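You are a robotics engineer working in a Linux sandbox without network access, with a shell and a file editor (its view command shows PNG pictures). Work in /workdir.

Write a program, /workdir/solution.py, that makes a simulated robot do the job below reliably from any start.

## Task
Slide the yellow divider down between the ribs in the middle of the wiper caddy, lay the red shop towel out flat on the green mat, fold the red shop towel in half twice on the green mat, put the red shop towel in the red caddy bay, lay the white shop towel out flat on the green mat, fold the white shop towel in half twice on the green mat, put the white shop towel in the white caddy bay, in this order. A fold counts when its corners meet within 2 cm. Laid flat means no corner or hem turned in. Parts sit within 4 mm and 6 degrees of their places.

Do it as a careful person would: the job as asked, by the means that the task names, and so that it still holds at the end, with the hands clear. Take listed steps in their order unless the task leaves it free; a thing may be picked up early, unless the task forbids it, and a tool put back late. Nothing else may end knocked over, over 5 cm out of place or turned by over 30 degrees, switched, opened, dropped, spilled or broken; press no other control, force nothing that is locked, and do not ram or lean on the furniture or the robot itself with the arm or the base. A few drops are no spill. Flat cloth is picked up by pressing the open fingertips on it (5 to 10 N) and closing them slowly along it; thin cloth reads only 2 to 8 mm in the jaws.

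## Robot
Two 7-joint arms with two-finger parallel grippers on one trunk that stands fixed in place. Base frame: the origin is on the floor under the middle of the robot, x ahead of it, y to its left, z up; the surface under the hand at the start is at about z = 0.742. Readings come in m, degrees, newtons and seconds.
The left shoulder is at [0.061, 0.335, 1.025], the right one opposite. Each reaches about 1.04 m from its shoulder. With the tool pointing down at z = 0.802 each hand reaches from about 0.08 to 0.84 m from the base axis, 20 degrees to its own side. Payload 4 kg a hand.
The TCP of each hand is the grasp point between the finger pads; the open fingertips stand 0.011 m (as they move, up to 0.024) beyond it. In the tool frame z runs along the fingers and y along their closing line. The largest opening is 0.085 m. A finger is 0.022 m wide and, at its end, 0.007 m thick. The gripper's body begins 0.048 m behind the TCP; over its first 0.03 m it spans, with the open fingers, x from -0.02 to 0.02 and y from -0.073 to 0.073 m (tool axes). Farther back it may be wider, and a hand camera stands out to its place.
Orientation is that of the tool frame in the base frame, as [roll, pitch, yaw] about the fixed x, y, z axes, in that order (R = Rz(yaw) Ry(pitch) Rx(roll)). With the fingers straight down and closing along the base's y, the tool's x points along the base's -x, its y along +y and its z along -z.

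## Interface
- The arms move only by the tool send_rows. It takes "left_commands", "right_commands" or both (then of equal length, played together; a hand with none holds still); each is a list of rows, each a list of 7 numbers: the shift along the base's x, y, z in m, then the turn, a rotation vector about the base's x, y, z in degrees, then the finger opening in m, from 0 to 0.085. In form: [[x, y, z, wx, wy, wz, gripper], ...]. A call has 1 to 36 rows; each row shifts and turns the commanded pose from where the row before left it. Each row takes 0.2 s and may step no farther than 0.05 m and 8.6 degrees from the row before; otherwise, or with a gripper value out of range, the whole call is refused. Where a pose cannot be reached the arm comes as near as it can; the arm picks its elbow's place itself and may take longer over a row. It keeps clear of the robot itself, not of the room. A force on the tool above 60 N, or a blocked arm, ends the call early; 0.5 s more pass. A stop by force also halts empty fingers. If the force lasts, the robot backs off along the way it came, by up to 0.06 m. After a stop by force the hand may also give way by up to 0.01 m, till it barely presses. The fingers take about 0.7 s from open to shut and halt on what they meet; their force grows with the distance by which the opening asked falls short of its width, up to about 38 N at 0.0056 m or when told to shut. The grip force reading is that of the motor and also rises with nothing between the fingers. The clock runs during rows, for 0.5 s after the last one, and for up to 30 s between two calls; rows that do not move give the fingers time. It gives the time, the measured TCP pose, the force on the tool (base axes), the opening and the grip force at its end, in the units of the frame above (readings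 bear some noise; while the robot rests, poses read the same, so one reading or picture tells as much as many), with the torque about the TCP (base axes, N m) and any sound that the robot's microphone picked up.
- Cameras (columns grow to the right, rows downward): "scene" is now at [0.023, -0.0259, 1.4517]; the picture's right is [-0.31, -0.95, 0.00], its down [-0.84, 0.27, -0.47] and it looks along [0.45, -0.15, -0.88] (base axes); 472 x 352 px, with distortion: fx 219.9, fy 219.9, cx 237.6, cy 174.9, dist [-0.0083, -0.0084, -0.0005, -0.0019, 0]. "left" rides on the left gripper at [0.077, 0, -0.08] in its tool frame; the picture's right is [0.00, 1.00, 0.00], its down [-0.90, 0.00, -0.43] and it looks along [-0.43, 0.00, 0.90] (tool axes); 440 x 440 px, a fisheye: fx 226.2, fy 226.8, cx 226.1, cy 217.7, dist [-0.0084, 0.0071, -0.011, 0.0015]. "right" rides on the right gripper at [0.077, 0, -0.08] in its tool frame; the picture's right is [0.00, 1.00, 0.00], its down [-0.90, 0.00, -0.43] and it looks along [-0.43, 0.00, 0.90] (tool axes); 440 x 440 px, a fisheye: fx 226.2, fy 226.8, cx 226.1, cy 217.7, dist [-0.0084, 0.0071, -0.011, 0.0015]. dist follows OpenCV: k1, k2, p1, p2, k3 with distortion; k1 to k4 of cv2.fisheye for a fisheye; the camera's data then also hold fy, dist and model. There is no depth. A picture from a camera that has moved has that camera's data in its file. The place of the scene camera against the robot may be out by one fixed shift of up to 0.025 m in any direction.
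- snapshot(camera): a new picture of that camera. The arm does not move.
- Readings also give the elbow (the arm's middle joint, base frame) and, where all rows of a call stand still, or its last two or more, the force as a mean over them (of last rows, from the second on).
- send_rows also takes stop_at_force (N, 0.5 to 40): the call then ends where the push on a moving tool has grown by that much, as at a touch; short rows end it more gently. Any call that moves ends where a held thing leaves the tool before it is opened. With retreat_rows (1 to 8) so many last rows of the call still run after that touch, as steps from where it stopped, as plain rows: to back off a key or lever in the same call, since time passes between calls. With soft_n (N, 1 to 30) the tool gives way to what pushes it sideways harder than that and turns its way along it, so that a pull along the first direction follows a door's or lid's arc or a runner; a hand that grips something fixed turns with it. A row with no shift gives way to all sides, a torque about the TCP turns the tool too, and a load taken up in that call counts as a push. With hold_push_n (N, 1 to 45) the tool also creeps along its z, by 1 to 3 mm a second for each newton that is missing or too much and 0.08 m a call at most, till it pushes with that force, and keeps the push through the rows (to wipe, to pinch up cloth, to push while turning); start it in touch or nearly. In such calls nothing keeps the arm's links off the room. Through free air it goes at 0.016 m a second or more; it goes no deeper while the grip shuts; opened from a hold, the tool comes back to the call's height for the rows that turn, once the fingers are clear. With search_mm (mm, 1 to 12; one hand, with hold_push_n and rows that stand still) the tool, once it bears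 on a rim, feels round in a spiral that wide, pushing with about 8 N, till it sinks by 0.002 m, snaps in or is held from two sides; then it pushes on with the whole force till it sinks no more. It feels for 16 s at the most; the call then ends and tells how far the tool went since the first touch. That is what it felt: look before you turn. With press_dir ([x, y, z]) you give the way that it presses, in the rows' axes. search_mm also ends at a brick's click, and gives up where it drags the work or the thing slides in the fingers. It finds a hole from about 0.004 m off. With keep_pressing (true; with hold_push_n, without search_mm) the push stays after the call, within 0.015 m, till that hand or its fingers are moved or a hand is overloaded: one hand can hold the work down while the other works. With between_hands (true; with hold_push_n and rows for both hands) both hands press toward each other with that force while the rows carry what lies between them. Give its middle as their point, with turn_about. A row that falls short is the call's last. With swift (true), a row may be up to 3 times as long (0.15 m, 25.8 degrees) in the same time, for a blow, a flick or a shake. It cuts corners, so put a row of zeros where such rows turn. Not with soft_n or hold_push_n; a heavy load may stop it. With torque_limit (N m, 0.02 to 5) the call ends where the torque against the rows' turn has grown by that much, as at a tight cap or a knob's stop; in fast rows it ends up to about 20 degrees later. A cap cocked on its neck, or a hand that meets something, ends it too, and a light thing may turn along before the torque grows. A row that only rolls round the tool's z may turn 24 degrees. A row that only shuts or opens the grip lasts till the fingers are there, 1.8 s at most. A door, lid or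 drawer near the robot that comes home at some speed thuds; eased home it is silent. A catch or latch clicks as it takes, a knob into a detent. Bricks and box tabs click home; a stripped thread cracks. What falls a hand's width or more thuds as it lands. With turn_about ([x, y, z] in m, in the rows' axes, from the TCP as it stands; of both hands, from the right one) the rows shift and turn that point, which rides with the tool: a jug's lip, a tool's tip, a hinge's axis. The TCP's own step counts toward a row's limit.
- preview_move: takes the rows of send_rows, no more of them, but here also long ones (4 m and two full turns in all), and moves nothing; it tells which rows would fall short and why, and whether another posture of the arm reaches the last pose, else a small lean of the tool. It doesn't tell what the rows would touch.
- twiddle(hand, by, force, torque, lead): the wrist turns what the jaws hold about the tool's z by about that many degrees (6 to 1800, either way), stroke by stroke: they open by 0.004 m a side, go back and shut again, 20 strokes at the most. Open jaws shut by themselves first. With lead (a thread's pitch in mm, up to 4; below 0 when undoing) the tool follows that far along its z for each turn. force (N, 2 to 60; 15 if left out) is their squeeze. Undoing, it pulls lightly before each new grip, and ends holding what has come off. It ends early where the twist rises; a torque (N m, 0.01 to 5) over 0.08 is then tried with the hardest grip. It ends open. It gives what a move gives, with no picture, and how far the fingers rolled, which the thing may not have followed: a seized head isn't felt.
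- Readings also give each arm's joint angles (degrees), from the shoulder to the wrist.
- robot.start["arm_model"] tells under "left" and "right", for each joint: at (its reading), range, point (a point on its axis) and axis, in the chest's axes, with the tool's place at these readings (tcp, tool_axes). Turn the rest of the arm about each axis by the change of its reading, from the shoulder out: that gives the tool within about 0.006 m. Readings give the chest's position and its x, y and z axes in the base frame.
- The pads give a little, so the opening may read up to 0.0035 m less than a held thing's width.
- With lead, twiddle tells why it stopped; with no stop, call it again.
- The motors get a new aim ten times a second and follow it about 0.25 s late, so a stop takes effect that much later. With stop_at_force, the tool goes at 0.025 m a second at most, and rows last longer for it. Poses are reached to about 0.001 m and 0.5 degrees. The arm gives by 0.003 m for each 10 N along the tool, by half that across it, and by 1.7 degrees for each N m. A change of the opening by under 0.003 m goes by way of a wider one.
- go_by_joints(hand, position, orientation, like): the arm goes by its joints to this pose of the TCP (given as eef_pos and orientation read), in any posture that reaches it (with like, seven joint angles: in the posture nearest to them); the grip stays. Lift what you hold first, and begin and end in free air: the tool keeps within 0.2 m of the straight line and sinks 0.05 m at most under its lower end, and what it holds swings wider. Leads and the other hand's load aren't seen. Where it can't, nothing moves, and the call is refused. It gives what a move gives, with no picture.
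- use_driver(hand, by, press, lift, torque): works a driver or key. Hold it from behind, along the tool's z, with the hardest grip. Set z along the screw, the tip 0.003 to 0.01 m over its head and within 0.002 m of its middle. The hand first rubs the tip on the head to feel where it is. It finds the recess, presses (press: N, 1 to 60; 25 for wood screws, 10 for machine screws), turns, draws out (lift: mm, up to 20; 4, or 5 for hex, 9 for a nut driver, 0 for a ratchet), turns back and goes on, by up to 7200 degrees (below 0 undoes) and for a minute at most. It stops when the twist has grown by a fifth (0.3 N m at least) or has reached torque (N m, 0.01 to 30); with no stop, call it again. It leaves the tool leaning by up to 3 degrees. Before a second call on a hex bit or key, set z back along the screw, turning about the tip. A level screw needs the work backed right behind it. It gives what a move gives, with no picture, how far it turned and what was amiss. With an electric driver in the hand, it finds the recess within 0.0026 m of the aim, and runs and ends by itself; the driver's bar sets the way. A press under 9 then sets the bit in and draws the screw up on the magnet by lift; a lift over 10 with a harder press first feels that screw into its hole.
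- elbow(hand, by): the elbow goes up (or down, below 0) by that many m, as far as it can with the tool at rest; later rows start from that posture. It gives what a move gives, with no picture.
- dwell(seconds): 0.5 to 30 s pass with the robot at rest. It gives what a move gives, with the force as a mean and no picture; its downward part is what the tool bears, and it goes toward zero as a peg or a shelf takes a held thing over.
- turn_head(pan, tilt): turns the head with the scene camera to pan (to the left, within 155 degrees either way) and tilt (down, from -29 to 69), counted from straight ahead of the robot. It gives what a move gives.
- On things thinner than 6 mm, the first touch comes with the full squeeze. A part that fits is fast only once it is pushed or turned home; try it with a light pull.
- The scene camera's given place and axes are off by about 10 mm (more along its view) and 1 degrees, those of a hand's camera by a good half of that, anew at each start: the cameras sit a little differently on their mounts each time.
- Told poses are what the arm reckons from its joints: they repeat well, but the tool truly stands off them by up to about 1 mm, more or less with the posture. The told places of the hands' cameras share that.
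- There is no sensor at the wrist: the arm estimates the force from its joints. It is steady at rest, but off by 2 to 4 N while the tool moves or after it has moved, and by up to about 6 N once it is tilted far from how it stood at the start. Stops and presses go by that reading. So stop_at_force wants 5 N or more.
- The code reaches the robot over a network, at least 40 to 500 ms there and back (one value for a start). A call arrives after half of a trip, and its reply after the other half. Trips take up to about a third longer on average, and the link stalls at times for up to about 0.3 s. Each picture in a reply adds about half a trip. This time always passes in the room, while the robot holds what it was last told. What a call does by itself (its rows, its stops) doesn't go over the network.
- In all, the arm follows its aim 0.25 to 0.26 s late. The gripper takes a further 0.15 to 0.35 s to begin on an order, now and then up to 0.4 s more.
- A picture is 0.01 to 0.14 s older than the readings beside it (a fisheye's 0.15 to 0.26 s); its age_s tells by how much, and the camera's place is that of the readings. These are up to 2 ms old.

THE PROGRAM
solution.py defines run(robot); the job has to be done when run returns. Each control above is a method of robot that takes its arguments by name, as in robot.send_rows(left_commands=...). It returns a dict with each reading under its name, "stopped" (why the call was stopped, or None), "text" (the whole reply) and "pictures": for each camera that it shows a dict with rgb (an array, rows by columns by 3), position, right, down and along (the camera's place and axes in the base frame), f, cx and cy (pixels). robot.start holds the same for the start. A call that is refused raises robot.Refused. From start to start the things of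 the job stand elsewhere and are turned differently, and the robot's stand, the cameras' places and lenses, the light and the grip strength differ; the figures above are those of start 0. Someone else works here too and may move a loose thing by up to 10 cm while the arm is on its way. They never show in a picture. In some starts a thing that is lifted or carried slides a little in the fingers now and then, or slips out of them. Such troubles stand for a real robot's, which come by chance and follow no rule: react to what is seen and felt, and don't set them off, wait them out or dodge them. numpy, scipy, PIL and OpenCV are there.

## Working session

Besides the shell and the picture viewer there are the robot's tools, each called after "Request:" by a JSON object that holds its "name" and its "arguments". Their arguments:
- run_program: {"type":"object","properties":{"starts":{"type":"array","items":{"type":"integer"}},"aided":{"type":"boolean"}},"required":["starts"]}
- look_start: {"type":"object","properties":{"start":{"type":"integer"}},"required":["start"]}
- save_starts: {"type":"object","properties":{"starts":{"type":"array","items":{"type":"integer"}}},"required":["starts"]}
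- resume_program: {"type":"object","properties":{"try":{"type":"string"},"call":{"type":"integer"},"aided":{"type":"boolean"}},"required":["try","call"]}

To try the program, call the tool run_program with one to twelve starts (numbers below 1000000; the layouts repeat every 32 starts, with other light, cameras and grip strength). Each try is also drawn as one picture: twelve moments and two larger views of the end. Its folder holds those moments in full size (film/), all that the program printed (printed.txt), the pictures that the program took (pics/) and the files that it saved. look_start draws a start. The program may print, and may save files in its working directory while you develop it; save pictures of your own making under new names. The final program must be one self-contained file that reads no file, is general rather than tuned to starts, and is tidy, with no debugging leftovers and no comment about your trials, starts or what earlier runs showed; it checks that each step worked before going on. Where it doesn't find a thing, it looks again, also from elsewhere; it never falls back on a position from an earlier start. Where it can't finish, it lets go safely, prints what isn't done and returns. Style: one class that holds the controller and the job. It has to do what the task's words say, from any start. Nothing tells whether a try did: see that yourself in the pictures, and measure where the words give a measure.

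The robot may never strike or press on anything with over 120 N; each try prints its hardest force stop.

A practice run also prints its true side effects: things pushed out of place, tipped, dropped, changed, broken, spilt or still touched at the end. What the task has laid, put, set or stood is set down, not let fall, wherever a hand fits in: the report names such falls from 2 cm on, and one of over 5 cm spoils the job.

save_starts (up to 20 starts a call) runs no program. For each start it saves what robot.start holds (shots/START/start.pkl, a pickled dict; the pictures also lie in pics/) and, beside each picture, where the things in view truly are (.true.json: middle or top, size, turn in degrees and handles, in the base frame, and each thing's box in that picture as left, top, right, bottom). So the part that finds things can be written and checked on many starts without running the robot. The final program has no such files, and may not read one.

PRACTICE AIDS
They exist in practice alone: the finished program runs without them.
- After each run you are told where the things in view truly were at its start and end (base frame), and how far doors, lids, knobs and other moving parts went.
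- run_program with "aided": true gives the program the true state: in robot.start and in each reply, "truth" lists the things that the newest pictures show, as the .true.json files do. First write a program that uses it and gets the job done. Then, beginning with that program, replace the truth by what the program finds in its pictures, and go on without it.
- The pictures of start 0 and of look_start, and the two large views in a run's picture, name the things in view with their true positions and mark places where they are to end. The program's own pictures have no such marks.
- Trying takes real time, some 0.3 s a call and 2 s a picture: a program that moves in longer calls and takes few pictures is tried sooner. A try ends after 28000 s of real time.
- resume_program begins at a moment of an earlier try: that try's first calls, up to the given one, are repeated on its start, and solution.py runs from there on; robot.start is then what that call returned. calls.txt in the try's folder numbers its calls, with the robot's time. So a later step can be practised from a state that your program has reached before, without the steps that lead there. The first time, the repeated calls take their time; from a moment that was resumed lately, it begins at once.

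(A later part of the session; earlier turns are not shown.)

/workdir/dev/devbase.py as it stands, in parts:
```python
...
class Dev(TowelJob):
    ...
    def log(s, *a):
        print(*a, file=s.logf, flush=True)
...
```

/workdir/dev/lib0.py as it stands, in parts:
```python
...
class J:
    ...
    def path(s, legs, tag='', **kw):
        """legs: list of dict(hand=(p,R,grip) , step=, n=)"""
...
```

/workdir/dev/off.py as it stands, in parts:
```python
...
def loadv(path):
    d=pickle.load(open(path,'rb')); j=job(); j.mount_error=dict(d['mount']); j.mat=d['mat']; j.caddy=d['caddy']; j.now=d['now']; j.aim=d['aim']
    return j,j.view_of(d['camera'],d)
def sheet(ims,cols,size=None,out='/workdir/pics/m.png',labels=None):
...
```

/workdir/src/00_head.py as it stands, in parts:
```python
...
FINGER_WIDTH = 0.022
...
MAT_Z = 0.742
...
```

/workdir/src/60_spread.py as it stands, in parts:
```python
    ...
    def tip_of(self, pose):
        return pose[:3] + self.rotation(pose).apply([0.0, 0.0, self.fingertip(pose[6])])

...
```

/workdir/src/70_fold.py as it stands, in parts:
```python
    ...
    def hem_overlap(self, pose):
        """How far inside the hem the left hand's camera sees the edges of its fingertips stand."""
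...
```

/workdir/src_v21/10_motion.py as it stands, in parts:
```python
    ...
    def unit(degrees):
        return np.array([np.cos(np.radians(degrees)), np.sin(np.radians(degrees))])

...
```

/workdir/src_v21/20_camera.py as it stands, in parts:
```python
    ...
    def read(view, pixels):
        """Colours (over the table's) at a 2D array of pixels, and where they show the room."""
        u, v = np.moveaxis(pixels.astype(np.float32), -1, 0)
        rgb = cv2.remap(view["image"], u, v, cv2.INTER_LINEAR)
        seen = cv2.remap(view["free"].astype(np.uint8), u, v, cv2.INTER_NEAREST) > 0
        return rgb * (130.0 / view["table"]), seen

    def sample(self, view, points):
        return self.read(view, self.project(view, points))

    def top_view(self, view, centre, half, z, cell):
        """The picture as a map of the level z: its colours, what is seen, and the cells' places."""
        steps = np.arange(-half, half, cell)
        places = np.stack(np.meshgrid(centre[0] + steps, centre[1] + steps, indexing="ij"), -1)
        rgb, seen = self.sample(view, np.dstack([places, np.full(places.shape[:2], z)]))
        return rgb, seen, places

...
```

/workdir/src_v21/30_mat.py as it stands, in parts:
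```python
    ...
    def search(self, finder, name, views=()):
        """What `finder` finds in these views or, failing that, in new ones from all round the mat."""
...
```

```bash
cd /workdir && cat src/60_spread.py; cat dev/off.py
```

```text
    # ------------------------------------------------------------------ pinching cloth

    def bite(self, outline, corner, outward, inward, tail):
        """Where the jaws' middle goes at a corner, with up to `tail` of cloth beyond the outer
        finger. The jaws close along `outward`, and `inward` leads from the corner along that hem."""
        offsets = np.arange(0.05, -0.15, -0.002)
        for aside in np.arange(0.009, 0.06, 0.003):
            on = np.array([self.depth_in(outline, corner + aside * inward + k * outward) > 0 for k in offsets])
            hem = int(np.argmax(on))
            spare = 0.002 * np.argmin(np.r_[on[hem:], False]) - PINCH_GAP - 0.006
            if spare >= 0.005:
                return corner + (aside + 0.004) * inward + (offsets[hem] - min(tail, spare) - PINCH_GAP / 2) * outward
        return corner + 0.025 * (inward - outward)

    @staticmethod
    def fingertip(gap):
        """How far the fingertips stand beyond the TCP at this opening."""
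        return FINGERTIP - 0.013 * (gap / OPEN) ** 2.5

    def tip_of(self, pose):
        return pose[:3] + self.rotation(pose).apply([0.0, 0.0, self.fingertip(pose[6])])

    def touching(self, hand, at, yaws, gap=PINCH_GAP, liked=0.0, tilt=(0.0, 0.0)):
        """The pose that sets both fingertips down at `at`. To reach it the hand may lean, but only
        about the jaws' closing line, since both fingers have to bear on the cloth."""
        poses = []
        for lean, yaw in itertools.product(sorted(range(-30, 46, 3), key=lambda lean: abs(lean - liked)), yaws):
            pose = np.r_[at, MAT_Z + 0.003, yaw, lean * self.unit(yaw) + tilt, gap]
            pose[:3] -= self.rotation(pose).apply([0.0, 0.0, self.fingertip(gap)])
            edge = np.clip(lean / 10, -1, 1) * FINGER_WIDTH / 2 * np.cos(np.radians(lean))
            pose[:3] += np.r_[-0.6 * edge * self.unit(yaw), FINGER_WIDTH / 2 * abs(np.sin(np.radians(lean)))]
            poses.append(pose)
        return min(poses, key=lambda pose: max(self.overreach(hand, pose), 0.003))

    def still_there(self, hand, colour, outline):
        """Whether the hand's camera sees the towel where its outline was."""
        rgb, seen, places = self.top_view(self.shoot(hand), self.aim[hand], 0.09, MAT_Z + 0.006, 0.004)
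        depth = np.apply_along_axis(lambda point: self.depth_in(outline, point), 2, places)
        bare = (self.mask_of(rgb, "table") | self.mask_of(rgb, "green"))[seen & (depth > 0.008)]
        cloth = self.mask_of(rgb, colour)[seen & (depth < -0.015) & (depth > -0.03)]
        return bare.sum() <= 0.1 * bare.size and cloth.sum() <= 0.35 * cloth.size

    def pinch(self, colour, outline, grasps, push=8.0, drift=(0.0, 0.0)):
        self.hover(colour, outline, grasps)
        self.take_up(outline, grasps, push, drift)

    def take_up(self, outline, grasps, push=8.0, drift=(0.0, 0.0)):
        """Presses the open fingertips of one or both hands on the cloth and draws them together.
        A hand that stays empty tries once more, farther in and harder."""
        self.set_down(grasps)
        self.squeeze(grasps, push, drift)
        again = {hand: self.altered(pose, by=0.006 * self.unit(self.bearing(outline.mean(axis=0) - pose[:2])))
                 for hand, pose in grasps.items() if self.gap(hand) < 0.001}
        if again:
            self.let_go({**self.raised(again, 0.02), "step": 0.02},
                        {**{hand: self.altered(pose, by=[0.0, 0.0, 0.02]) for hand, pose in again.items()}, "rows": 3})
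            self.set_down(again)
            self.squeeze(again, push + 4, drift)
        if min(map(self.gap, grasps)) < 0.001:
            raise RuntimeError("a pinch caught nothing")

    def hover(self, colour, outline, poses):
        """Brings the hands over these poses, and looks whether the towel has been moved meanwhile."""
        if self.now["t"] > TIME_LIMIT:
            raise TimeoutError
        self.fly(settle=1, **{hand: self.backed_off(poses[hand], 0.06) if hand in poses else self.parking(hand) for hand in HANDS})
        middle = outline.mean(axis=0)
        if np.linalg.norm(middle - self.doubted) > 0.004 and not self.still_there(next(iter(poses)), colour, outline):
            self.doubted = middle
            raise RuntimeError(f"the {colour} towel was not where it had been seen")

    def set_down(self, poses):
        self.move({**{hand: self.altered(pose, by=[0.0, 0.0, 0.012]) for hand, pose in poses.items()}, "step": 0.02},
                  {**poses, "step": 0.006})

    def squeeze(self, grasps, push, drift=(0.0, 0.0)):
        """Shuts the jaws slowly while they press on the cloth, then eases off and grips firmly."""
        width = max(self.aim[hand][6] for hand in grasps)
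        for settle in (4, 1, 1):
            gap = max(map(self.gap, grasps))
            legs = [{**self.raised(grasps, 0.0, gap), "rows": settle}]
            for left in np.linspace(gap, 0.0, max(int(gap / SQUEEZE_STEP), 1) + 1)[1:]:
                shift = np.r_[np.multiply(drift, (gap - left) / width), self.fingertip(left) - self.fingertip(gap)]
                legs.append({hand: self.altered(self.aim[hand], by=shift, gap=left) for hand in grasps})
            if self.attempt(*legs, hold_push_n=push, press_dir=DOWN) or max(map(self.gap, grasps)) < 0.012:
                break
        self.take_hold(grasps)

    def take_hold(self, hands):
        """Eases the shut fingers off the mat and makes them grip firmly."""
        eased = {hand: self.altered(self.aim[hand], z=self.measured(hand)[2] + 0.001, gap=0.0) for hand in hands}
        self.let_go({**eased, "rows": 2})
        for _ in range(2):
            weak = [hand for hand in hands if self.now[hand + "_grasp_force"] < 13]
            if weak:
                self.attempt({hand: self.altered(eased[hand], gap=self.gap(hand) + 0.0032) for hand in weak},
                             {hand: eased[hand] for hand in weak})
        for hand in hands:
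            self.aim[hand][6] = 0.0

    def holds_cloth(self, hand):
        return self.aim[hand][6] == 0.0 and self.gap(hand) > 0.0008

    def raised(self, hands, height, gap=None):
        return {hand: self.altered(self.aim[hand], by=[0.0, 0.0, height], gap=gap) for hand in hands}

    def carry(self, *legs):
        """Moves with cloth in the jaws, and checks that it is still there."""
        hands = [hand for hand in HANDS if any(hand in leg for leg in legs)]
        if not self.attempt(*legs) or min(map(self.gap, hands)) < 0.0008:
            raise RuntimeError(self.now["stopped"] or "the cloth could not be carried there")

    def let_go(self, *legs, **options):
        """Plays legs in which the jaws give up the cloth, also past a stop for that very reason."""
        for leg in legs:
            if not self.attempt(leg, **options) and "left the tool" in (self.now["stopped"] or ""):
                self.attempt(leg, **options)

    # ------------------------------------------------------------------ spreading with one hand

    def towel_place(self):
        """Where on the mat a flat towel is best in reach of both hands."""
        return self.on_mat(np.clip((0.533 - self.mat[0]) / 3, -0.007, 0.007), np.clip(-self.mat[1] / 5, 0.0, 0.028))

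    def tip_grasp(self, hand, outline, tip, outward, inward):
        outward = self.unit(self.bearing(outward))
        across = self.unit(self.nearest_turn(self.bearing(outward) + 90, self.bearing(inward), 180))
        yaws = [self.nearest_turn(self.bearing(outward) + 90, turn * SIDE[hand], 180) for turn in (80, 160)]
        return self.touching(hand, self.bite(outline, tip, outward, across, 0.006), yaws)

    def drag(self, colour, outline):
        """Draws the towel onto the mat by its leading corner, which pulls the hems there straight."""
        middle = outline.mean(axis=0)
        hand = "left" if middle[1] > self.mat[1] - 0.03 else "right"
        lead = -SIDE[hand] * self.unit(self.mat[2] + 90)
        way = 1 if (middle - self.mat[:2]) @ self.unit(self.mat[2]) < 0.08 else -1
        ahead = way * self.unit(self.mat[2])
        corner = max(self.corners_of(outline), key=lambda point: point @ (ahead + lead))
        outward = self.unit(self.bearing(corner - middle)) + 0.7 * lead
        self.pinch(colour, outline, {hand: self.tip_grasp(hand, outline, corner, outward, -ahead)})
        self.carry({**self.raised([hand], 0.05), "step": 0.025})
        end = self.towel_place() + (0.09 - 0.015 * way) * ahead + 0.115 * lead
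        entry = end - 0.235 * lead + np.clip((self.aim[hand][:2] - end) @ ahead, -0.2, 0.0) * ahead
        self.trail(hand, entry, 0.09, end)

    def shake_out(self, colour, outline, shunned):
        """Lifts the bunched towel by a tip till it hangs free, and trails it over the mat."""
        middle, choices = outline.mean(axis=0), []
        for hand, tip in itertools.product(HANDS, self.corners_of(outline)):
            grasp = self.tip_grasp(hand, outline, tip, tip - middle, self.mat[:2] - tip)
            score = np.linalg.norm(tip - middle) + (tip - middle) @ [-0.1, 0.1] + 0.02 * SIDE[hand]
            score -= 20 * self.overreach(hand, grasp) + max(self.overhang(tip[None]), 0.0)
            score -= 0.1 * sum(np.linalg.norm(tip - place) < 0.03 for place in shunned)
            choices.append((score, hand, grasp, tip))
        _, hand, grasp, tip = max(choices, key=lambda choice: choice[0])
        shunned.append(tip)
        self.pinch(colour, outline, {hand: grasp})
        self.carry({**self.raised([hand], 0.15), "step": 0.03})
        self.hang_and_trail(hand)

    def hang_and_trail(self, hand):
        start, end = (0.26, -0.16) if hand == "left" else (-0.18, 0.21)
        left = self.unit(self.mat[2] + 90)
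        self.trail(hand, self.towel_place() + start * left, 0.39, self.towel_place() + end * left)

    def trail(self, hand, entry, height, end):
        """Takes what the hand holds from over `entry` down to `end`, and lets it go there."""
        path = [[*entry, TOUCH_Z + height], [*(0.77 * end + 0.23 * entry), TOUCH_Z + 0.05], [*end, TOUCH_Z + 0.006]]
        self.attempt(*({hand: self.reach(hand, point, self.aim[hand][3], 0.0), "step": 0.035} for point in path))
        if self.aim[hand][2] > TOUCH_Z + 0.03:
            self.attempt({hand: self.reach(hand, path[-1], self.aim[hand][3], 0.0), "step": 0.035})
        self.let_go({**self.raised([hand], 0.0, PINCH_GAP), "rows": 3})

    # ------------------------------------------------------------------ spreading with both hands

    @staticmethod
    def splay(spacing):
        """How far both hands lean apart at this spacing, so that their cameras stay clear."""
        return np.clip((0.235 - spacing) / 0.0034, 0.0, 24.0)

    def pair_places(self, ahead, spacing):
        middle = self.towel_place() + ahead * self.unit(self.mat[2])
        return {hand: middle + SIDE[hand] * spacing / 2 * self.unit(self.mat[2] + 90) for hand in HANDS}

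    def pair_at(self, ahead, height, spacing, tilt=0.0):
        """Both hands side by side, `ahead` of the middle of the towel's place and this high over it."""
        yaws = {hand: self.mat[2] + 90 * SIDE[hand] for hand in HANDS}
        return {hand: self.reach(hand, [*at, TOUCH_Z + height], yaws[hand], 0.0,
                                 self.splay(spacing) * self.unit(yaws[hand]) + tilt * self.unit(self.mat[2]))
                for hand, at in self.pair_places(ahead, spacing).items()}

    def spacing_of(self, poses):
        """The distance between the fingertips of both hands in these poses."""
        return np.linalg.norm((self.tip_of(poses["left"]) - self.tip_of(poses["right"]))[:2])

    def hem_grasps(self, outline, ends, way):
        """The pinches at the left and right ends of a far hem (way 1) or a near one (way -1)."""
        along = self.bearing(ends[0] - ends[1])
        places = [self.bite(outline, end, way * self.unit(along - 90), -SIDE[hand] * self.unit(along), TAIL)
                  for hand, end in zip(HANDS, ends)]
        splay = self.splay(np.linalg.norm(places[0] - places[1]))
        return {hand: self.touching(hand, at, [along - 90 + 90 * SIDE[hand]], liked=splay)
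                for hand, at in zip(HANDS, places)}

    def choose_hem(self, outline, liked, shunned):
        """The way, the grasps and the middle of the edge that both hands can best take, or None."""
        choices = []
        for pair in itertools.combinations(self.corners_of(outline), 2):
            ends = np.array(sorted(pair, key=lambda point: -point[1]))
            along, length = self.bearing(ends[0] - ends[1]), np.linalg.norm(ends[0] - ends[1])
            if abs(along - 90) > 55 or length < 0.19 or self.overhang(ends) > 0.06:
                continue
            beyond = (outline - ends[0]) @ self.unit(along - 90)
            way = 1 if beyond.max() < -beyond.min() else -1
            grasps = self.hem_grasps(outline, ends, way)
            tried = sum(np.linalg.norm(ends.mean(axis=0) - place) < 0.03 for place in shunned)
            if tried < 2 and self.spacing_of(grasps) > 0.16 and max(self.overreach(hand, grasps[hand]) for hand in HANDS) < 0.004:
                cost = abs(along - 90) / 45 + (way != liked) + abs(length - TOWEL_SIDE) / 0.05 + 0.5 * tried
                choices.append((cost + (way * beyond).max() / 0.05, way, grasps, ends.mean(axis=0)))
        return min(choices, key=lambda choice: choice[0])[1:] if choices else None

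    def hang_and_lay(self, colour, outline, way, grasps):
        """Lifts the towel by two corners till it hangs free, draws it taut and lays it down."""
        spacing = self.spacing_of(grasps) - 0.012
        widest = TOWEL_SIDE - 0.023 if self.area_of(outline) > 0.8 * TOWEL_SIDE ** 2 else 0.36
        self.pinch(colour, outline, grasps)
        self.carry({**self.raised(HANDS, 0.03), "step": 0.015},
                   self.pair_at(0.0, 0.2, spacing), self.pair_at(-0.19 * way, 0.29, spacing), {"rows": 2})
        if spacing < widest:
            self.attempt({**self.pair_at(-0.19 * way, 0.29, widest), "step": 0.003}, stop_at_force=7)
        spacing = self.spacing_of(self.aim) - 0.005
        tilt, retreat = LANDING
        self.carry({**self.pair_at(-0.19 * way, 0.26, spacing), "step": 0.02},
                   {**self.pair_at(0.02 * way, 0.055, spacing, -tilt * way), "step": 0.03},
                   {**self.pair_at((0.087 - TAIL + retreat) * way, TAIL + 0.004, spacing, -tilt * way), "step": 0.015},
                   {"rows": 1}, {**self.pair_at((0.087 - TAIL) * way, 0.003, spacing, -tilt * way), "step": 0.008})
        self.stroke_out(way, spacing)

    def stroke_out(self, way, spacing):
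        """Presses the pinched hem on the mat and draws its pleat flat between the parting fingers."""
        def pressing(ahead, gap, wider=0.0):
            return {hand: self.touching(hand, at, [self.mat[2] + 90 * SIDE[hand]], gap, self.splay(spacing))
                    for hand, at in self.pair_places((ahead - TAIL) * way, spacing + wider).items()}

        self.carry(pressing(0.087, 0.0))
        self.attempt({**pressing(0.087, 0.0), "rows": 4}, {**pressing(0.125, 0.04, 0.003), "rows": 7, "ramp": True},
                     {**pressing(0.142, 0.068, 0.005), "rows": 6, "ramp": True}, {"rows": 2}, hold_push_n=7)
        self.let_go({**self.raised(HANDS, 0.03, 0.068), "step": 0.015})

    def pull_apart(self, ends, length):
        """Presses a fingertip on each end of a diagonal and draws it out to this length."""
        along = self.unit(self.bearing(ends[0] - ends[1]))
        stroke = (length - np.linalg.norm(ends[0] - ends[1])) / 2

        def tips(out, height=0.0):
            return {hand: self.reach(hand, [*(end + SIDE[hand] * (out - 0.033) * along), TOUCH_Z + height], 90 * SIDE[hand], 0.0)
                    for hand, end in zip(HANDS, ends)}

        self.fly(**tips(0.0, 0.025))
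        self.move({**tips(0.0), "step": 0.01})
        self.attempt({**tips(0.0), "rows": 4}, {**tips(stroke + 0.003), "step": 0.003}, {"rows": 1},
                     hold_push_n=8, press_dir=DOWN)
        self.move({**tips(stroke, -0.002)}, {**tips(stroke, 0.03), "step": 0.01})

    def skew_of(self, outline):
        """How much longer the diagonal from the far left corner is than the other one."""
        corners = self.corners_of(outline)
        return np.linalg.norm(corners[0] - corners[2]) - np.linalg.norm(corners[1] - corners[3])

    def set_skew(self, colour, outline, skew):
        """Draws out one diagonal of the flat towel till it has this skew, and gives the new outline."""
        missing = skew - self.skew_of(outline)
        if abs(missing) < 0.005:
            return outline
        self.pull_apart(self.corners_of(outline)[[0, 2] if missing > 0 else [1, 3]], 0.424 + np.sign(missing) * skew / 2)
        outline = self.locate_towel(colour, outline.mean(axis=0))
        if not self.is_folded(outline, 0):
            raise RuntimeError(f"the {colour} towel no longer lay flat")
        return outline

    def give_up_cloth(self):
        """Lays down on the mat whatever cloth the hands hold, and opens them."""
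        holding = [hand for hand in HANDS if self.holds_cloth(hand)]
        raised = [hand for hand in holding if self.aim[hand][2] > TOUCH_Z + 0.05]
        if len(raised) == 1:
            hand, other = raised[0], OTHER[raised[0]]
            self.attempt({other: self.altered(self.aim[other], z=max(self.aim[other][2], TRAVEL_Z), gap=OPEN)})
            self.attempt({other: self.parking(other)})
            self.hang_and_trail(hand)
        elif raised:
            shift = self.towel_place() - (self.aim["left"][:2] + self.aim["right"][:2]) / 2
            self.attempt({**{hand: self.altered(self.aim[hand], by=shift, z=TOUCH_Z + 0.02) for hand in HANDS}, "step": 0.03})
        self.let_go({**{hand: self.altered(self.aim[hand], gap=max(self.aim[hand][6], PINCH_GAP))
                        for hand in HANDS}, "rows": 3})

    def reopen(self, colour, outline):
        """Lifts a badly folded towel by its loose hem or by its top layer, so that it falls open."""
        hem = self.choose_hem(outline, -1, []) if self.area_of(outline) > 0.4 * TOWEL_SIDE ** 2 else None
        if hem is None:
            middle = outline.mean(axis=0)
            at = middle + max(self.depth_in(outline, middle) - 0.04, 0.0) * self.unit(self.mat[2] + 90)
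            self.pinch(colour, outline, {"left": self.touching("left", at, [0.0, 180.0])}, 6.0)
            self.carry({**self.raised(["left"], 0.15), "step": 0.03})
            self.hang_and_trail("left")
        else:
            self.hang_and_lay(colour, outline, *hem[:2])
        return self.locate_towel(colour, self.towel_place())

    def spread(self, colour, outline):
        """Lays the towel out flat on the mat and gives its outline."""
        shunned, best, idle, way = [], 0.0, 0, 1
        for turn in range(24):
            if self.unevenness(outline) < min(1.0 + 0.05 * max(turn - 3, 0), 1.15):
                return outline
            openness = self.area_of(outline) / TOWEL_SIDE ** 2
            idle = 0 if openness > min(best + 0.03, 0.75) else idle + 1
            best = max(best, openness)
            hem = self.choose_hem(outline, way, shunned) if idle < 4 else None
            try:
                if hem is not None:
                    shunned.append(hem[2])
                    self.hang_and_lay(colour, outline, *hem[:2])
                elif self.overhang(outline.mean(axis=0)[None]) > 0.0:
                    self.drag(colour, outline)
                else:
                    best = 0.0
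                    self.shake_out(colour, outline, shunned)
                place, way, shunned = self.towel_place(), 1 if hem is None else -hem[0], []
            except RuntimeError as trouble:
                print(f"Spreading the {colour} towel again: {trouble}")
                self.give_up_cloth()
                place = outline.mean(axis=0)
            outline = self.locate_towel(colour, place)
            self.bias = np.sign(self.skew_of(outline))
        raise RuntimeError(f"the {colour} towel could not be laid flat")
"""Offline access to the job class."""
import glob, pickle, sys, numpy as np, cv2
np.set_printoptions(precision=4, suppress=True, linewidth=200)
ns={}
exec(compile(''.join(open(f).read() for f in sorted(glob.glob('/workdir/src/[0-8]*.py'))),'src','exec'),ns)
globals().update({k:v for k,v in ns.items() if not k.startswith('__')})
class R: pass
def job(start=0):
    r=R(); r.start=pickle.load(open(f'/workdir/shots/{start}/start.pkl','rb')); return TowelJob(r)
def loadv(path):
    d=pickle.load(open(path,'rb')); j=job(); j.mount_error=dict(d['mount']); j.mat=d['mat']; j.caddy=d['caddy']; j.now=d['now']; j.aim=d['aim']
    return j,j.view_of(d['camera'],d)
def sheet(ims,cols,size=None,out='/workdir/pics/m.png',labels=None):
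    ims=[np.clip(i,0,255).astype(np.uint8) for i in ims]
    if size: ims=[cv2.resize(i,(size,int(size*i.shape[0]/i.shape[1])),interpolation=cv2.INTER_AREA if i.shape[1]>size else cv2.INTER_CUBIC) for i in ims]
    h=max(i.shape[0] for i in ims); w=max(i.shape[1] for i in ims)
    W=np.zeros((h*((len(ims)+cols-1)//cols),w*cols,3),np.uint8)
    for k,i in enumerate(ims):
        i=np.ascontiguousarray(i)
        if labels: cv2.putText(i,str(labels[k]),(2,12),0,0.42,(255,255,0),1,cv2.LINE_AA)
        W[h*(k//cols):h*(k//cols)+i.shape[0],w*(k%cols):w*(k%cols)+i.shape[1]]=i
    cv2.imwrite(out,W[:,:,::-1])
```

```bash
cd /workdir && cat > /tmp/g.py <<'E'
import glob,re
rows=[]
for d in sorted(glob.glob('runs/09[0-9]_*'))+sorted(glob.glob('runs/08[6-9]_*')):
    try: L=open(d+'/log.txt').read().split('\n')
    except: continue
    for i,l in enumerate(L):
        if '>> hem_overlap' in l:
            ov=l.split('=')[-1].strip()
            hv=None; res=None; sq=None
            for m in L[i:i+60]:
                if 'squeeze<take_up' in m and sq is None: sq=re.findall(r'gap=([\d.]+) g=([\d.]+)',m)
                if 'halve<fold_again' in m and hv is None: hv=re.findall(r'gap=([\d.]+) g=([\d.]+)',m)
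                if ('PHASE square' in m or 'PHASE F2' in m) and res is None: res=m.strip()[:75]
            col='?' 
            for m in L[i::-1]:
                k=re.search(r"(red|white)",m)
                if k: col=k.group(1); break
            if hv and res: rows.append((col,float(hv[0][0]),d[5:],ov,sq[0],hv,res))
for r in sorted(rows,key=lambda r:(r[0],r[1])): print(r[0],r[2],r[3],'/'.join(r[4]),' '.join('/'.join(x) for x in r[5]),r[6][6:50])
E
python3 /tmp/g.py
```

```text
Traceback (most recent call last):
  File "/tmp/g.py", line 18, in <module>
    if hv and res: rows.append((col,float(hv[0][0]),d[5:],ov,sq[0],hv,res))
                                                             ~~^^^
TypeError: 'NoneType' object is not subscriptable
```

```bash
cd /workdir && cat > /tmp/h.py <<'E'
import sys; sys.path.insert(0,'dev')
from off import *
ims=[];lab=[]
for s in [13,22,9,1,14,16,18,19,2,3,5,7]:
    f=sorted(glob.glob(f'runs/099_start{s}/v*hem_overlap.pkl'))[0]
    j,v=loadv(f)
    pose=j.aim['left']
    depths, aside = np.meshgrid(np.arange(0.035, -0.03, -0.0002), np.arange(-0.045, 0.045, 0.0002))
    places = (j.tip_of(pose)[:2] - (depths[..., None] + 0.45 * FINGER_WIDTH) * j.unit(pose[3]) + aside[..., None] * j.unit(pose[3] + 90))
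    rgb,_=j.sample(v, np.dstack([places, np.full(depths.shape, MAT_Z + 0.002)]))
    rgb=np.clip(rgb,0,255).astype(np.uint8).copy()
    rgb[::8,175]=(255,0,0)
    ims.append(rgb);lab.append(s)
sheet(ims,6,size=270,labels=lab)
E
python3 /tmp/h.py
```

```text
(no output)
```

View /workdir/pics/m.png

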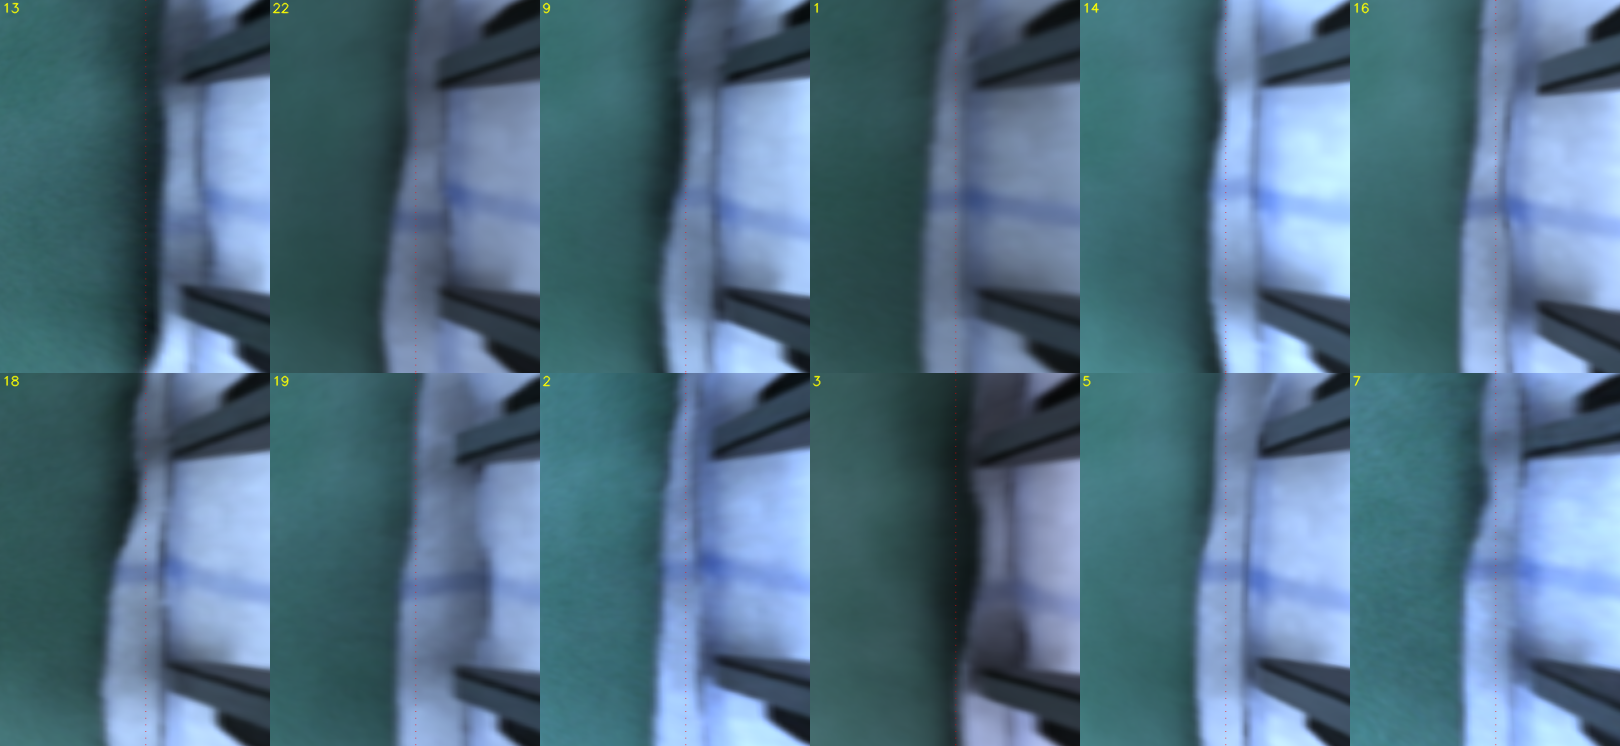

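```bash
cd /workdir && sed -i "s/if hv and res: rows/if hv and res and sq: rows/" /tmp/g.py && python3 /tmp/g.py
```

```text
red 098_start70 0.0045 5.2/7.8 1.6/38.1 1.6/37.8 square max 50 x [ -9  24  -6 -10] y [-14  22
red 098_start64 0.0040 3.7/25.8 1.9/25.5 2.5/25.7 square max 83 x [-22  37  25 -39] y [-24  21
red 098_start72 0.0055 2.4/41.6 1.9/42.0 1.6/41.7 square max 13 x [  4   1   2  -6] y [ -5  -1
red 098_start87 0.0025 1.9/40.8 1.9/40.6 1.5/40.6 square max 15 x [ -4   6   4  -4] y [ -8   2
red 098_start73 0.0050 3.2/5.6 2.0/20.9 2.0/20.7 square max 21 x [  3   7   1 -11] y [ -4   6
red 098_start79 0.0020 2.0/26.7 2.0/26.5 2.0/26.6 square max 64 x [-25 -13  -1  38] y [ -0   5
red 098_start82 0.0090 2.0/41.8 2.0/42.1 1.6/42.1 square max 33 x [  1  17  -2 -16] y [ -6   2
red 098_start65 0.0065 2.4/42.3 2.4/42.9 1.6/43.0 square max 11 x [ -1   1   4  -3] y [ -7  -1
red 098_start71 0.0060 4.1/2.1 2.4/21.4 2.0/21.9 square max 21 x [ -8   8   4  -4] y [-11   4
red 098_start86 0.0040 2.4/28.8 2.4/28.7 1.6/28.6 square max 17 x [  1   7   3 -10] y [ -7   2
red 098_start79 0.0040 3.9/7.2 2.5/26.6 2.0/26.6 square max 13 x [ -3   5   2  -3] y [ -6   4
red 098_start78 0.0040 4.4/8.7 2.9/28.9 1.5/28.9 square max 18 x [  1  10  -3  -8] y [ -6   2
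white 098_start78 -0.0015 1.5/28.9 1.5/29.6 2.1/28.6 square max 224 x [-99  49 119 -69] y [-10 -2
white 099_start22 0.0050 7.5/8.1 1.7/28.9 1.7/28.7 square max 192 x [-84  44  98 -58] y [-18 -1
white 098_start65 0.0065 4.8/9.6 1.9/42.8 1.9/42.8 square max 35 x [-17  -6   8  16] y [ -7   5
white 099_start13 -0.0025 1.9/27.1 1.9/26.8 1.9/26.4 square max 195 x [-96  97  79 -79] y [-23   
white 099_start9 0.0025 1.9/26.8 1.9/27.1 1.6/27.2 square max 164 x [-73  42  82 -50] y [-18  -
white 098_start82 0.0085 5.9/5.7 2.0/41.3 1.6/42.2 square max 27 x [ -7  -7  -1  15] y [-10   6
white 098_start86 -0.0005 4.8/2.8 2.0/28.4 1.6/28.7 square max 24 x [-10  -6   8   9] y [ -0 -12
white 099_start18 0.0075 4.9/8.8 2.0/34.5 1.6/34.9 square max 27 x [-13  -4   4  14] y [ -4   2
white 099_start1 0.0070 5.6/4.5 2.3/44.0 1.7/43.5 square max 25 x [-12  -6   6  12] y [ -5   2
white 099_start2 0.0065 4.0/7.6 2.3/41.6 1.6/41.5 square max 19 x [-10  -2   4   8] y [ -5   4
white 099_start7 0.0070 3.0/27.0 2.3/26.6 1.5/26.6 square max 27 x [-14  -7  10  11] y [ -4   4
white 098_start71 0.0080 5.6/2.4 2.4/21.6 2.0/21.9 square max 23 x [ -4  -6  -4  14] y [ -8   7
white 098_start72 0.0060 4.0/5.8 2.4/41.3 1.6/41.7 square max 22 x [ -8  -8   8   8] y [-10   4
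white 098_start73 -0.0010 2.7/5.3 2.4/21.0 2.0/20.4 square max 27 x [-10  -8   4  15] y [ -6   0
white 098_start86 0.0020 2.4/28.7 2.4/28.8 2.0/29.1 square max 39 x [-22   1  13   8] y [-10   2
white 099_start16 0.0075 3.5/23.8 2.4/23.5 2.4/23.7 square max 22 x [-10  -8   8  10] y [ -6   0
white 099_start19 0.0030 7.2/11.1 2.4/34.0 1.5/33.5 square max 34 x [-11 -13   4  20] y [ -4  -2
white 099_start3 -0.0000 3.2/9.7 2.4/44.3 2.0/45.0 square max 21 x [-11  -7  10   7] y [ -4   2
white 099_start14 0.0045 5.3/6.9 2.5/34.0 1.5/33.8 square max 33 x [-12  -7   1  19] y [ -2   4
white 099_start5 0.0065 3.7/11.3 2.7/27.7 2.0/28.0 square max 22 x [-11  -3   3  11] y [ -4   4
```

```bash
cd /workdir && cp -r src src_v22 && cat > /tmp/h.py <<'E'
import sys; sys.path.insert(0,'dev')
from off import *
ims=[];lab=[]
for s in [13,22,9,2,16]:
    fs=sorted(glob.glob(f'runs/099_start{s}/v*right_look.pkl'))[-6:]
    for f in fs:
        j,v=loadv(f)
        rgb,seen,places=j.top_view(v,np.r_[j.mat[:2],0],0.26,MAT_Z+0.003,0.002)
        ims.append(rgb);lab.append(f'{s} {f.split("/")[-1][1:5]} t{j.now["t"]:.0f}')
sheet(ims,6,size=230,labels=lab)
E
python3 /tmp/h.py; for s in 13 22 2; do awk '/PHASE F2/{f=1} f{print}' runs/099_start$s/log.txt | grep -v '^\[\|PHASE\|SHORT' | cut -c1-110 | head -24; done; cat src/50_towel.py
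```

```text
   >> is_folded(<(365, 2)>, 2) = False
   DO reopen t 220.5
   TRUTH seen white [[0.452, 0.076, 0.744], [0.663, 0.051, 0.752], [0.509, -0.1, 0.751], [0.536, -0.059, 0.758
   DO spread t 248.2
   unevenness = 10.870983106004982
   DO hang_and_lay t 248.2
   TRUTH seen white [[0.405, -0.015, 0.744], [0.65, 0.102, 0.743], [0.626, -0.053, 0.743], [0.569, -0.232, 0.7
   >> skew_of(<(437, 2)>) = 0.0389
   unevenness = 8.800316285006186
   DO hang_and_lay t 293.4
   TRUTH seen white [[0.424, -0.004, 0.744], [0.674, 0.11, 0.743], [0.623, -0.101, 0.743], [0.561, -0.167, 0.7
   >> skew_of(<(464, 2)>) = 0.0204
   unevenness = 6.775040124755718
   DO hang_and_lay t 336.6
   TRUTH seen white [[0.446, 0.057, 0.743], [0.72, 0.116, 0.742], [0.631, -0.081, 0.743], [0.528, -0.206, 0.74
   >> skew_of(<(496, 2)>) = 0.0493
   unevenness = 8.704078131677685
   DO hang_and_lay t 377.3
Traceback (most recent call last):
  File "solution.py", line 1801, in run
    if (which(robot) in REOPEN or not ok) and j.robot.t < LAST - 50: j.spread(colour, j.reopen(colour, o))
                                                                     ~~~~~~~~^^^^^^^^^^^^^^^^^^^^^^^^^^^^^
  File "solution.py", line 1736, in f
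    try: r = base(s, *a, **k)
Traceback (most recent call last):
  File "solution.py", line 1801, in run
    if (which(robot) in REOPEN or not ok) and j.robot.t < LAST - 50: j.spread(colour, j.reopen(colour, o))
                                                                     ~~~~~~~~^^^^^^^^^^^^^^^^^^^^^^^^^^^^^
  File "solution.py", line 1736, in f
    try: r = base(s, *a, **k)
             ~~~~^^^^^^^^^^^^
  File "solution.py", line 1306, in spread
    self.hang_and_lay(colour, outline, *hem[:2])
    ~~~~~~~~~~~~~~~~~^^^^^^^^^^^^^^^^^^^^^^^^^^^
Traceback (most recent call last):
  File "solution.py", line 1801, in run
    if (which(robot) in REOPEN or not ok) and j.robot.t < LAST - 50: j.spread(colour, j.reopen(colour, o))
                                                                     ~~~~~~~~^^^^^^^^^^^^^^^^^^^^^^^^^^^^^
  File "solution.py", line 1736, in f
    try: r = base(s, *a, **k)
             ~~~~^^^^^^^^^^^^
  File "solution.py", line 1306, in spread
    self.hang_and_lay(colour, outline, *hem[:2])
    ~~~~~~~~~~~~~~~~~^^^^^^^^^^^^^^^^^^^^^^^^^^^
  File "solution.py", line 1735, in f
    if s.robot.t > LIMIT and name in ('hang_and_lay', 'drag', 'shake_out', 'insert_divider'): raise TimeoutErr
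                                                                                              ^^^^^^^^^^^^^^^^
TimeoutError

    # ------------------------------------------------------------------ seeing the towels

    def towel_in(self, view, colour):
        """The outline of the towel that lies on the table or the mat, or None."""
        cell = 0.002
        rgb, seen, places = self.top_view(view, self.on_mat(0.1, 0.15), 0.55, MAT_Z + 0.002, cell)
        bare = (self.mask_of(rgb, "table") | self.mask_of(rgb, "green")) & seen
        room = np.zeros(seen.shape, np.uint8)
        for patch in self.patches(cv2.erode(bare.astype(np.uint8), np.ones((3, 3))))[:1]:
            cv2.fillConvexPoly(room, cv2.convexHull(cv2.findNonZero(patch.astype(np.uint8))), 1)
        room = seen & (room > 0)
        if self.caddy is not None:
            away = self.unit(self.nearest_turn(self.caddy[2] + 90, self.bearing(self.caddy[:2] - self.mat[:2]), 180))
            room &= self.outside_box(places - 0.15 * away, self.caddy, CADDY_SIZE + 0.3) > 0.006
        cloth = (self.mask_of(rgb, colour) & room).astype(np.uint8)
        cloth = cv2.morphologyEx(cloth, cv2.MORPH_CLOSE, np.ones((3, 3)))
        cloth &= cv2.dilate(cv2.erode(cloth, np.ones((5, 5))), np.ones((9, 9)))
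        for patch in self.patches(cloth, 0.008 / cell ** 2):
            rim = (cv2.dilate(patch.astype(np.uint8), np.ones((9, 9))) > 0) & ~patch
            if bare[rim].mean() > 0.5 and cloth[patch].mean() > 0.75 and patch.sum() * cell ** 2 < 0.11:
                return self.outline_of(view, patch, places)
        return None

    def outline_of(self, view, patch, places):
        """The border of a patch of the top view, each point moved onto the edge in the picture."""
        contour = cv2.findContours(patch.astype(np.uint8), cv2.RETR_EXTERNAL, cv2.CHAIN_APPROX_NONE)[0][0]
        points = places[contour[:, 0, 1], contour[:, 0, 0]]
        along = np.roll(points, -3, axis=0) - np.roll(points, 3, axis=0)
        across = along[:, ::-1] * [1.0, -1.0] / (np.linalg.norm(along, axis=1, keepdims=True) + 1e-9)
        offsets = np.linspace(-0.007, 0.007, 29)
        probes = points[:, None] + offsets[:, None] * across[:, None]
        rgb, _ = self.sample(view, np.dstack([probes, np.full(probes.shape[:2], MAT_Z + 0.002)]))
        near, far = rgb[:, :3].mean(axis=1), rgb[:, -3:].mean(axis=1)
        share = np.einsum("ijk,ik->ij", rgb - near[:, None], far - near) / (np.sum((far - near) ** 2, axis=1) + 1e-6)[:, None]
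        shifts = [np.interp(0.5, np.maximum.accumulate(row), offsets) for row in share]
        return gaussian_filter1d(points + np.clip(shifts, -0.004, 0.004)[:, None] * across, 0.7, axis=0, mode="wrap")

    def locate_towel(self, colour, place=None, height=0.38):
        """The towel's outline, seen from above."""
        def finder(view):
            return self.towel_in(view, colour)

        if place is None:
            place = self.search(finder, colour + " towel", self.survey[::-1]).mean(axis=0)
        self.towel_view, outline = self.look_down_on(place, height, finder, colour + " towel")
        return outline

    @staticmethod
    def area_of(outline):
        return cv2.contourArea(np.float32(outline * 1000)) * 1e-6

    @staticmethod
    def depth_in(outline, point):
        """How far a point lies inside an outline."""
        return cv2.pointPolygonTest(np.float32(outline * 1000), (1000 * float(point[0]), 1000 * float(point[1])), True) / 1000

    def corners_of(self, outline):
        """The largest quadrilateral in the outline's hull: far left, near left, near right, far right."""
        hull = outline[cv2.convexHull(np.float32(outline * 1000), returnPoints=False)[:, 0]]
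        spans = hull[None] - hull[:, None]
        areas = spans[:, :, None, 0] * spans[:, None, :, 1] - spans[:, :, None, 1] * spans[:, None, :, 0]
        first, third = np.unravel_index(np.argmax(np.ptp(areas, axis=2)), areas.shape[:2])
        corners = hull[[first, np.argmin(areas[first, third]), third, np.argmax(areas[first, third])]]
        return max((np.roll(corners, -k, axis=0) for k in range(4)),
                   key=lambda c: (c[0] + c[1] - c[2] - c[3])[1] + (c[0] + c[3] - c[1] - c[2])[0])

    @staticmethod
    def sides_of(corners):
        return np.linalg.norm(corners - np.roll(corners, -1, axis=0), axis=1)

    def overhang(self, outline):
        """How far an outline stands out over the mat's edge."""
        return self.outside_box(outline, self.mat, MAT_SIZE).max()

    def tip_angles(self, outline):
        """The angle of the outline at each of its four corners; one that is turned in is blunt."""
        ahead, behind = np.roll(outline, 7, axis=0) - outline, np.roll(outline, -7, axis=0) - outline
        cosines = np.sum(ahead * behind, axis=1) / np.linalg.norm(ahead, axis=1) / np.linalg.norm(behind, axis=1)
        return np.degrees(np.arccos([cosines[np.linalg.norm(outline - corner, axis=1) < 0.008].max()
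                                     for corner in self.corners_of(outline)]))

    def unevenness(self, outline):
        """How far the outline is from the whole square on the mat; up to 1 the towel lies flat."""
        return max((TOWEL_SIDE - self.sides_of(self.corners_of(outline)).min()) / 0.017,
                   (TOWEL_SIDE - np.sqrt(self.area_of(outline))) / 0.011,
                   (self.tip_angles(outline).max() - 90) / 28, 0.7 + self.overhang(outline) / 0.01)
```

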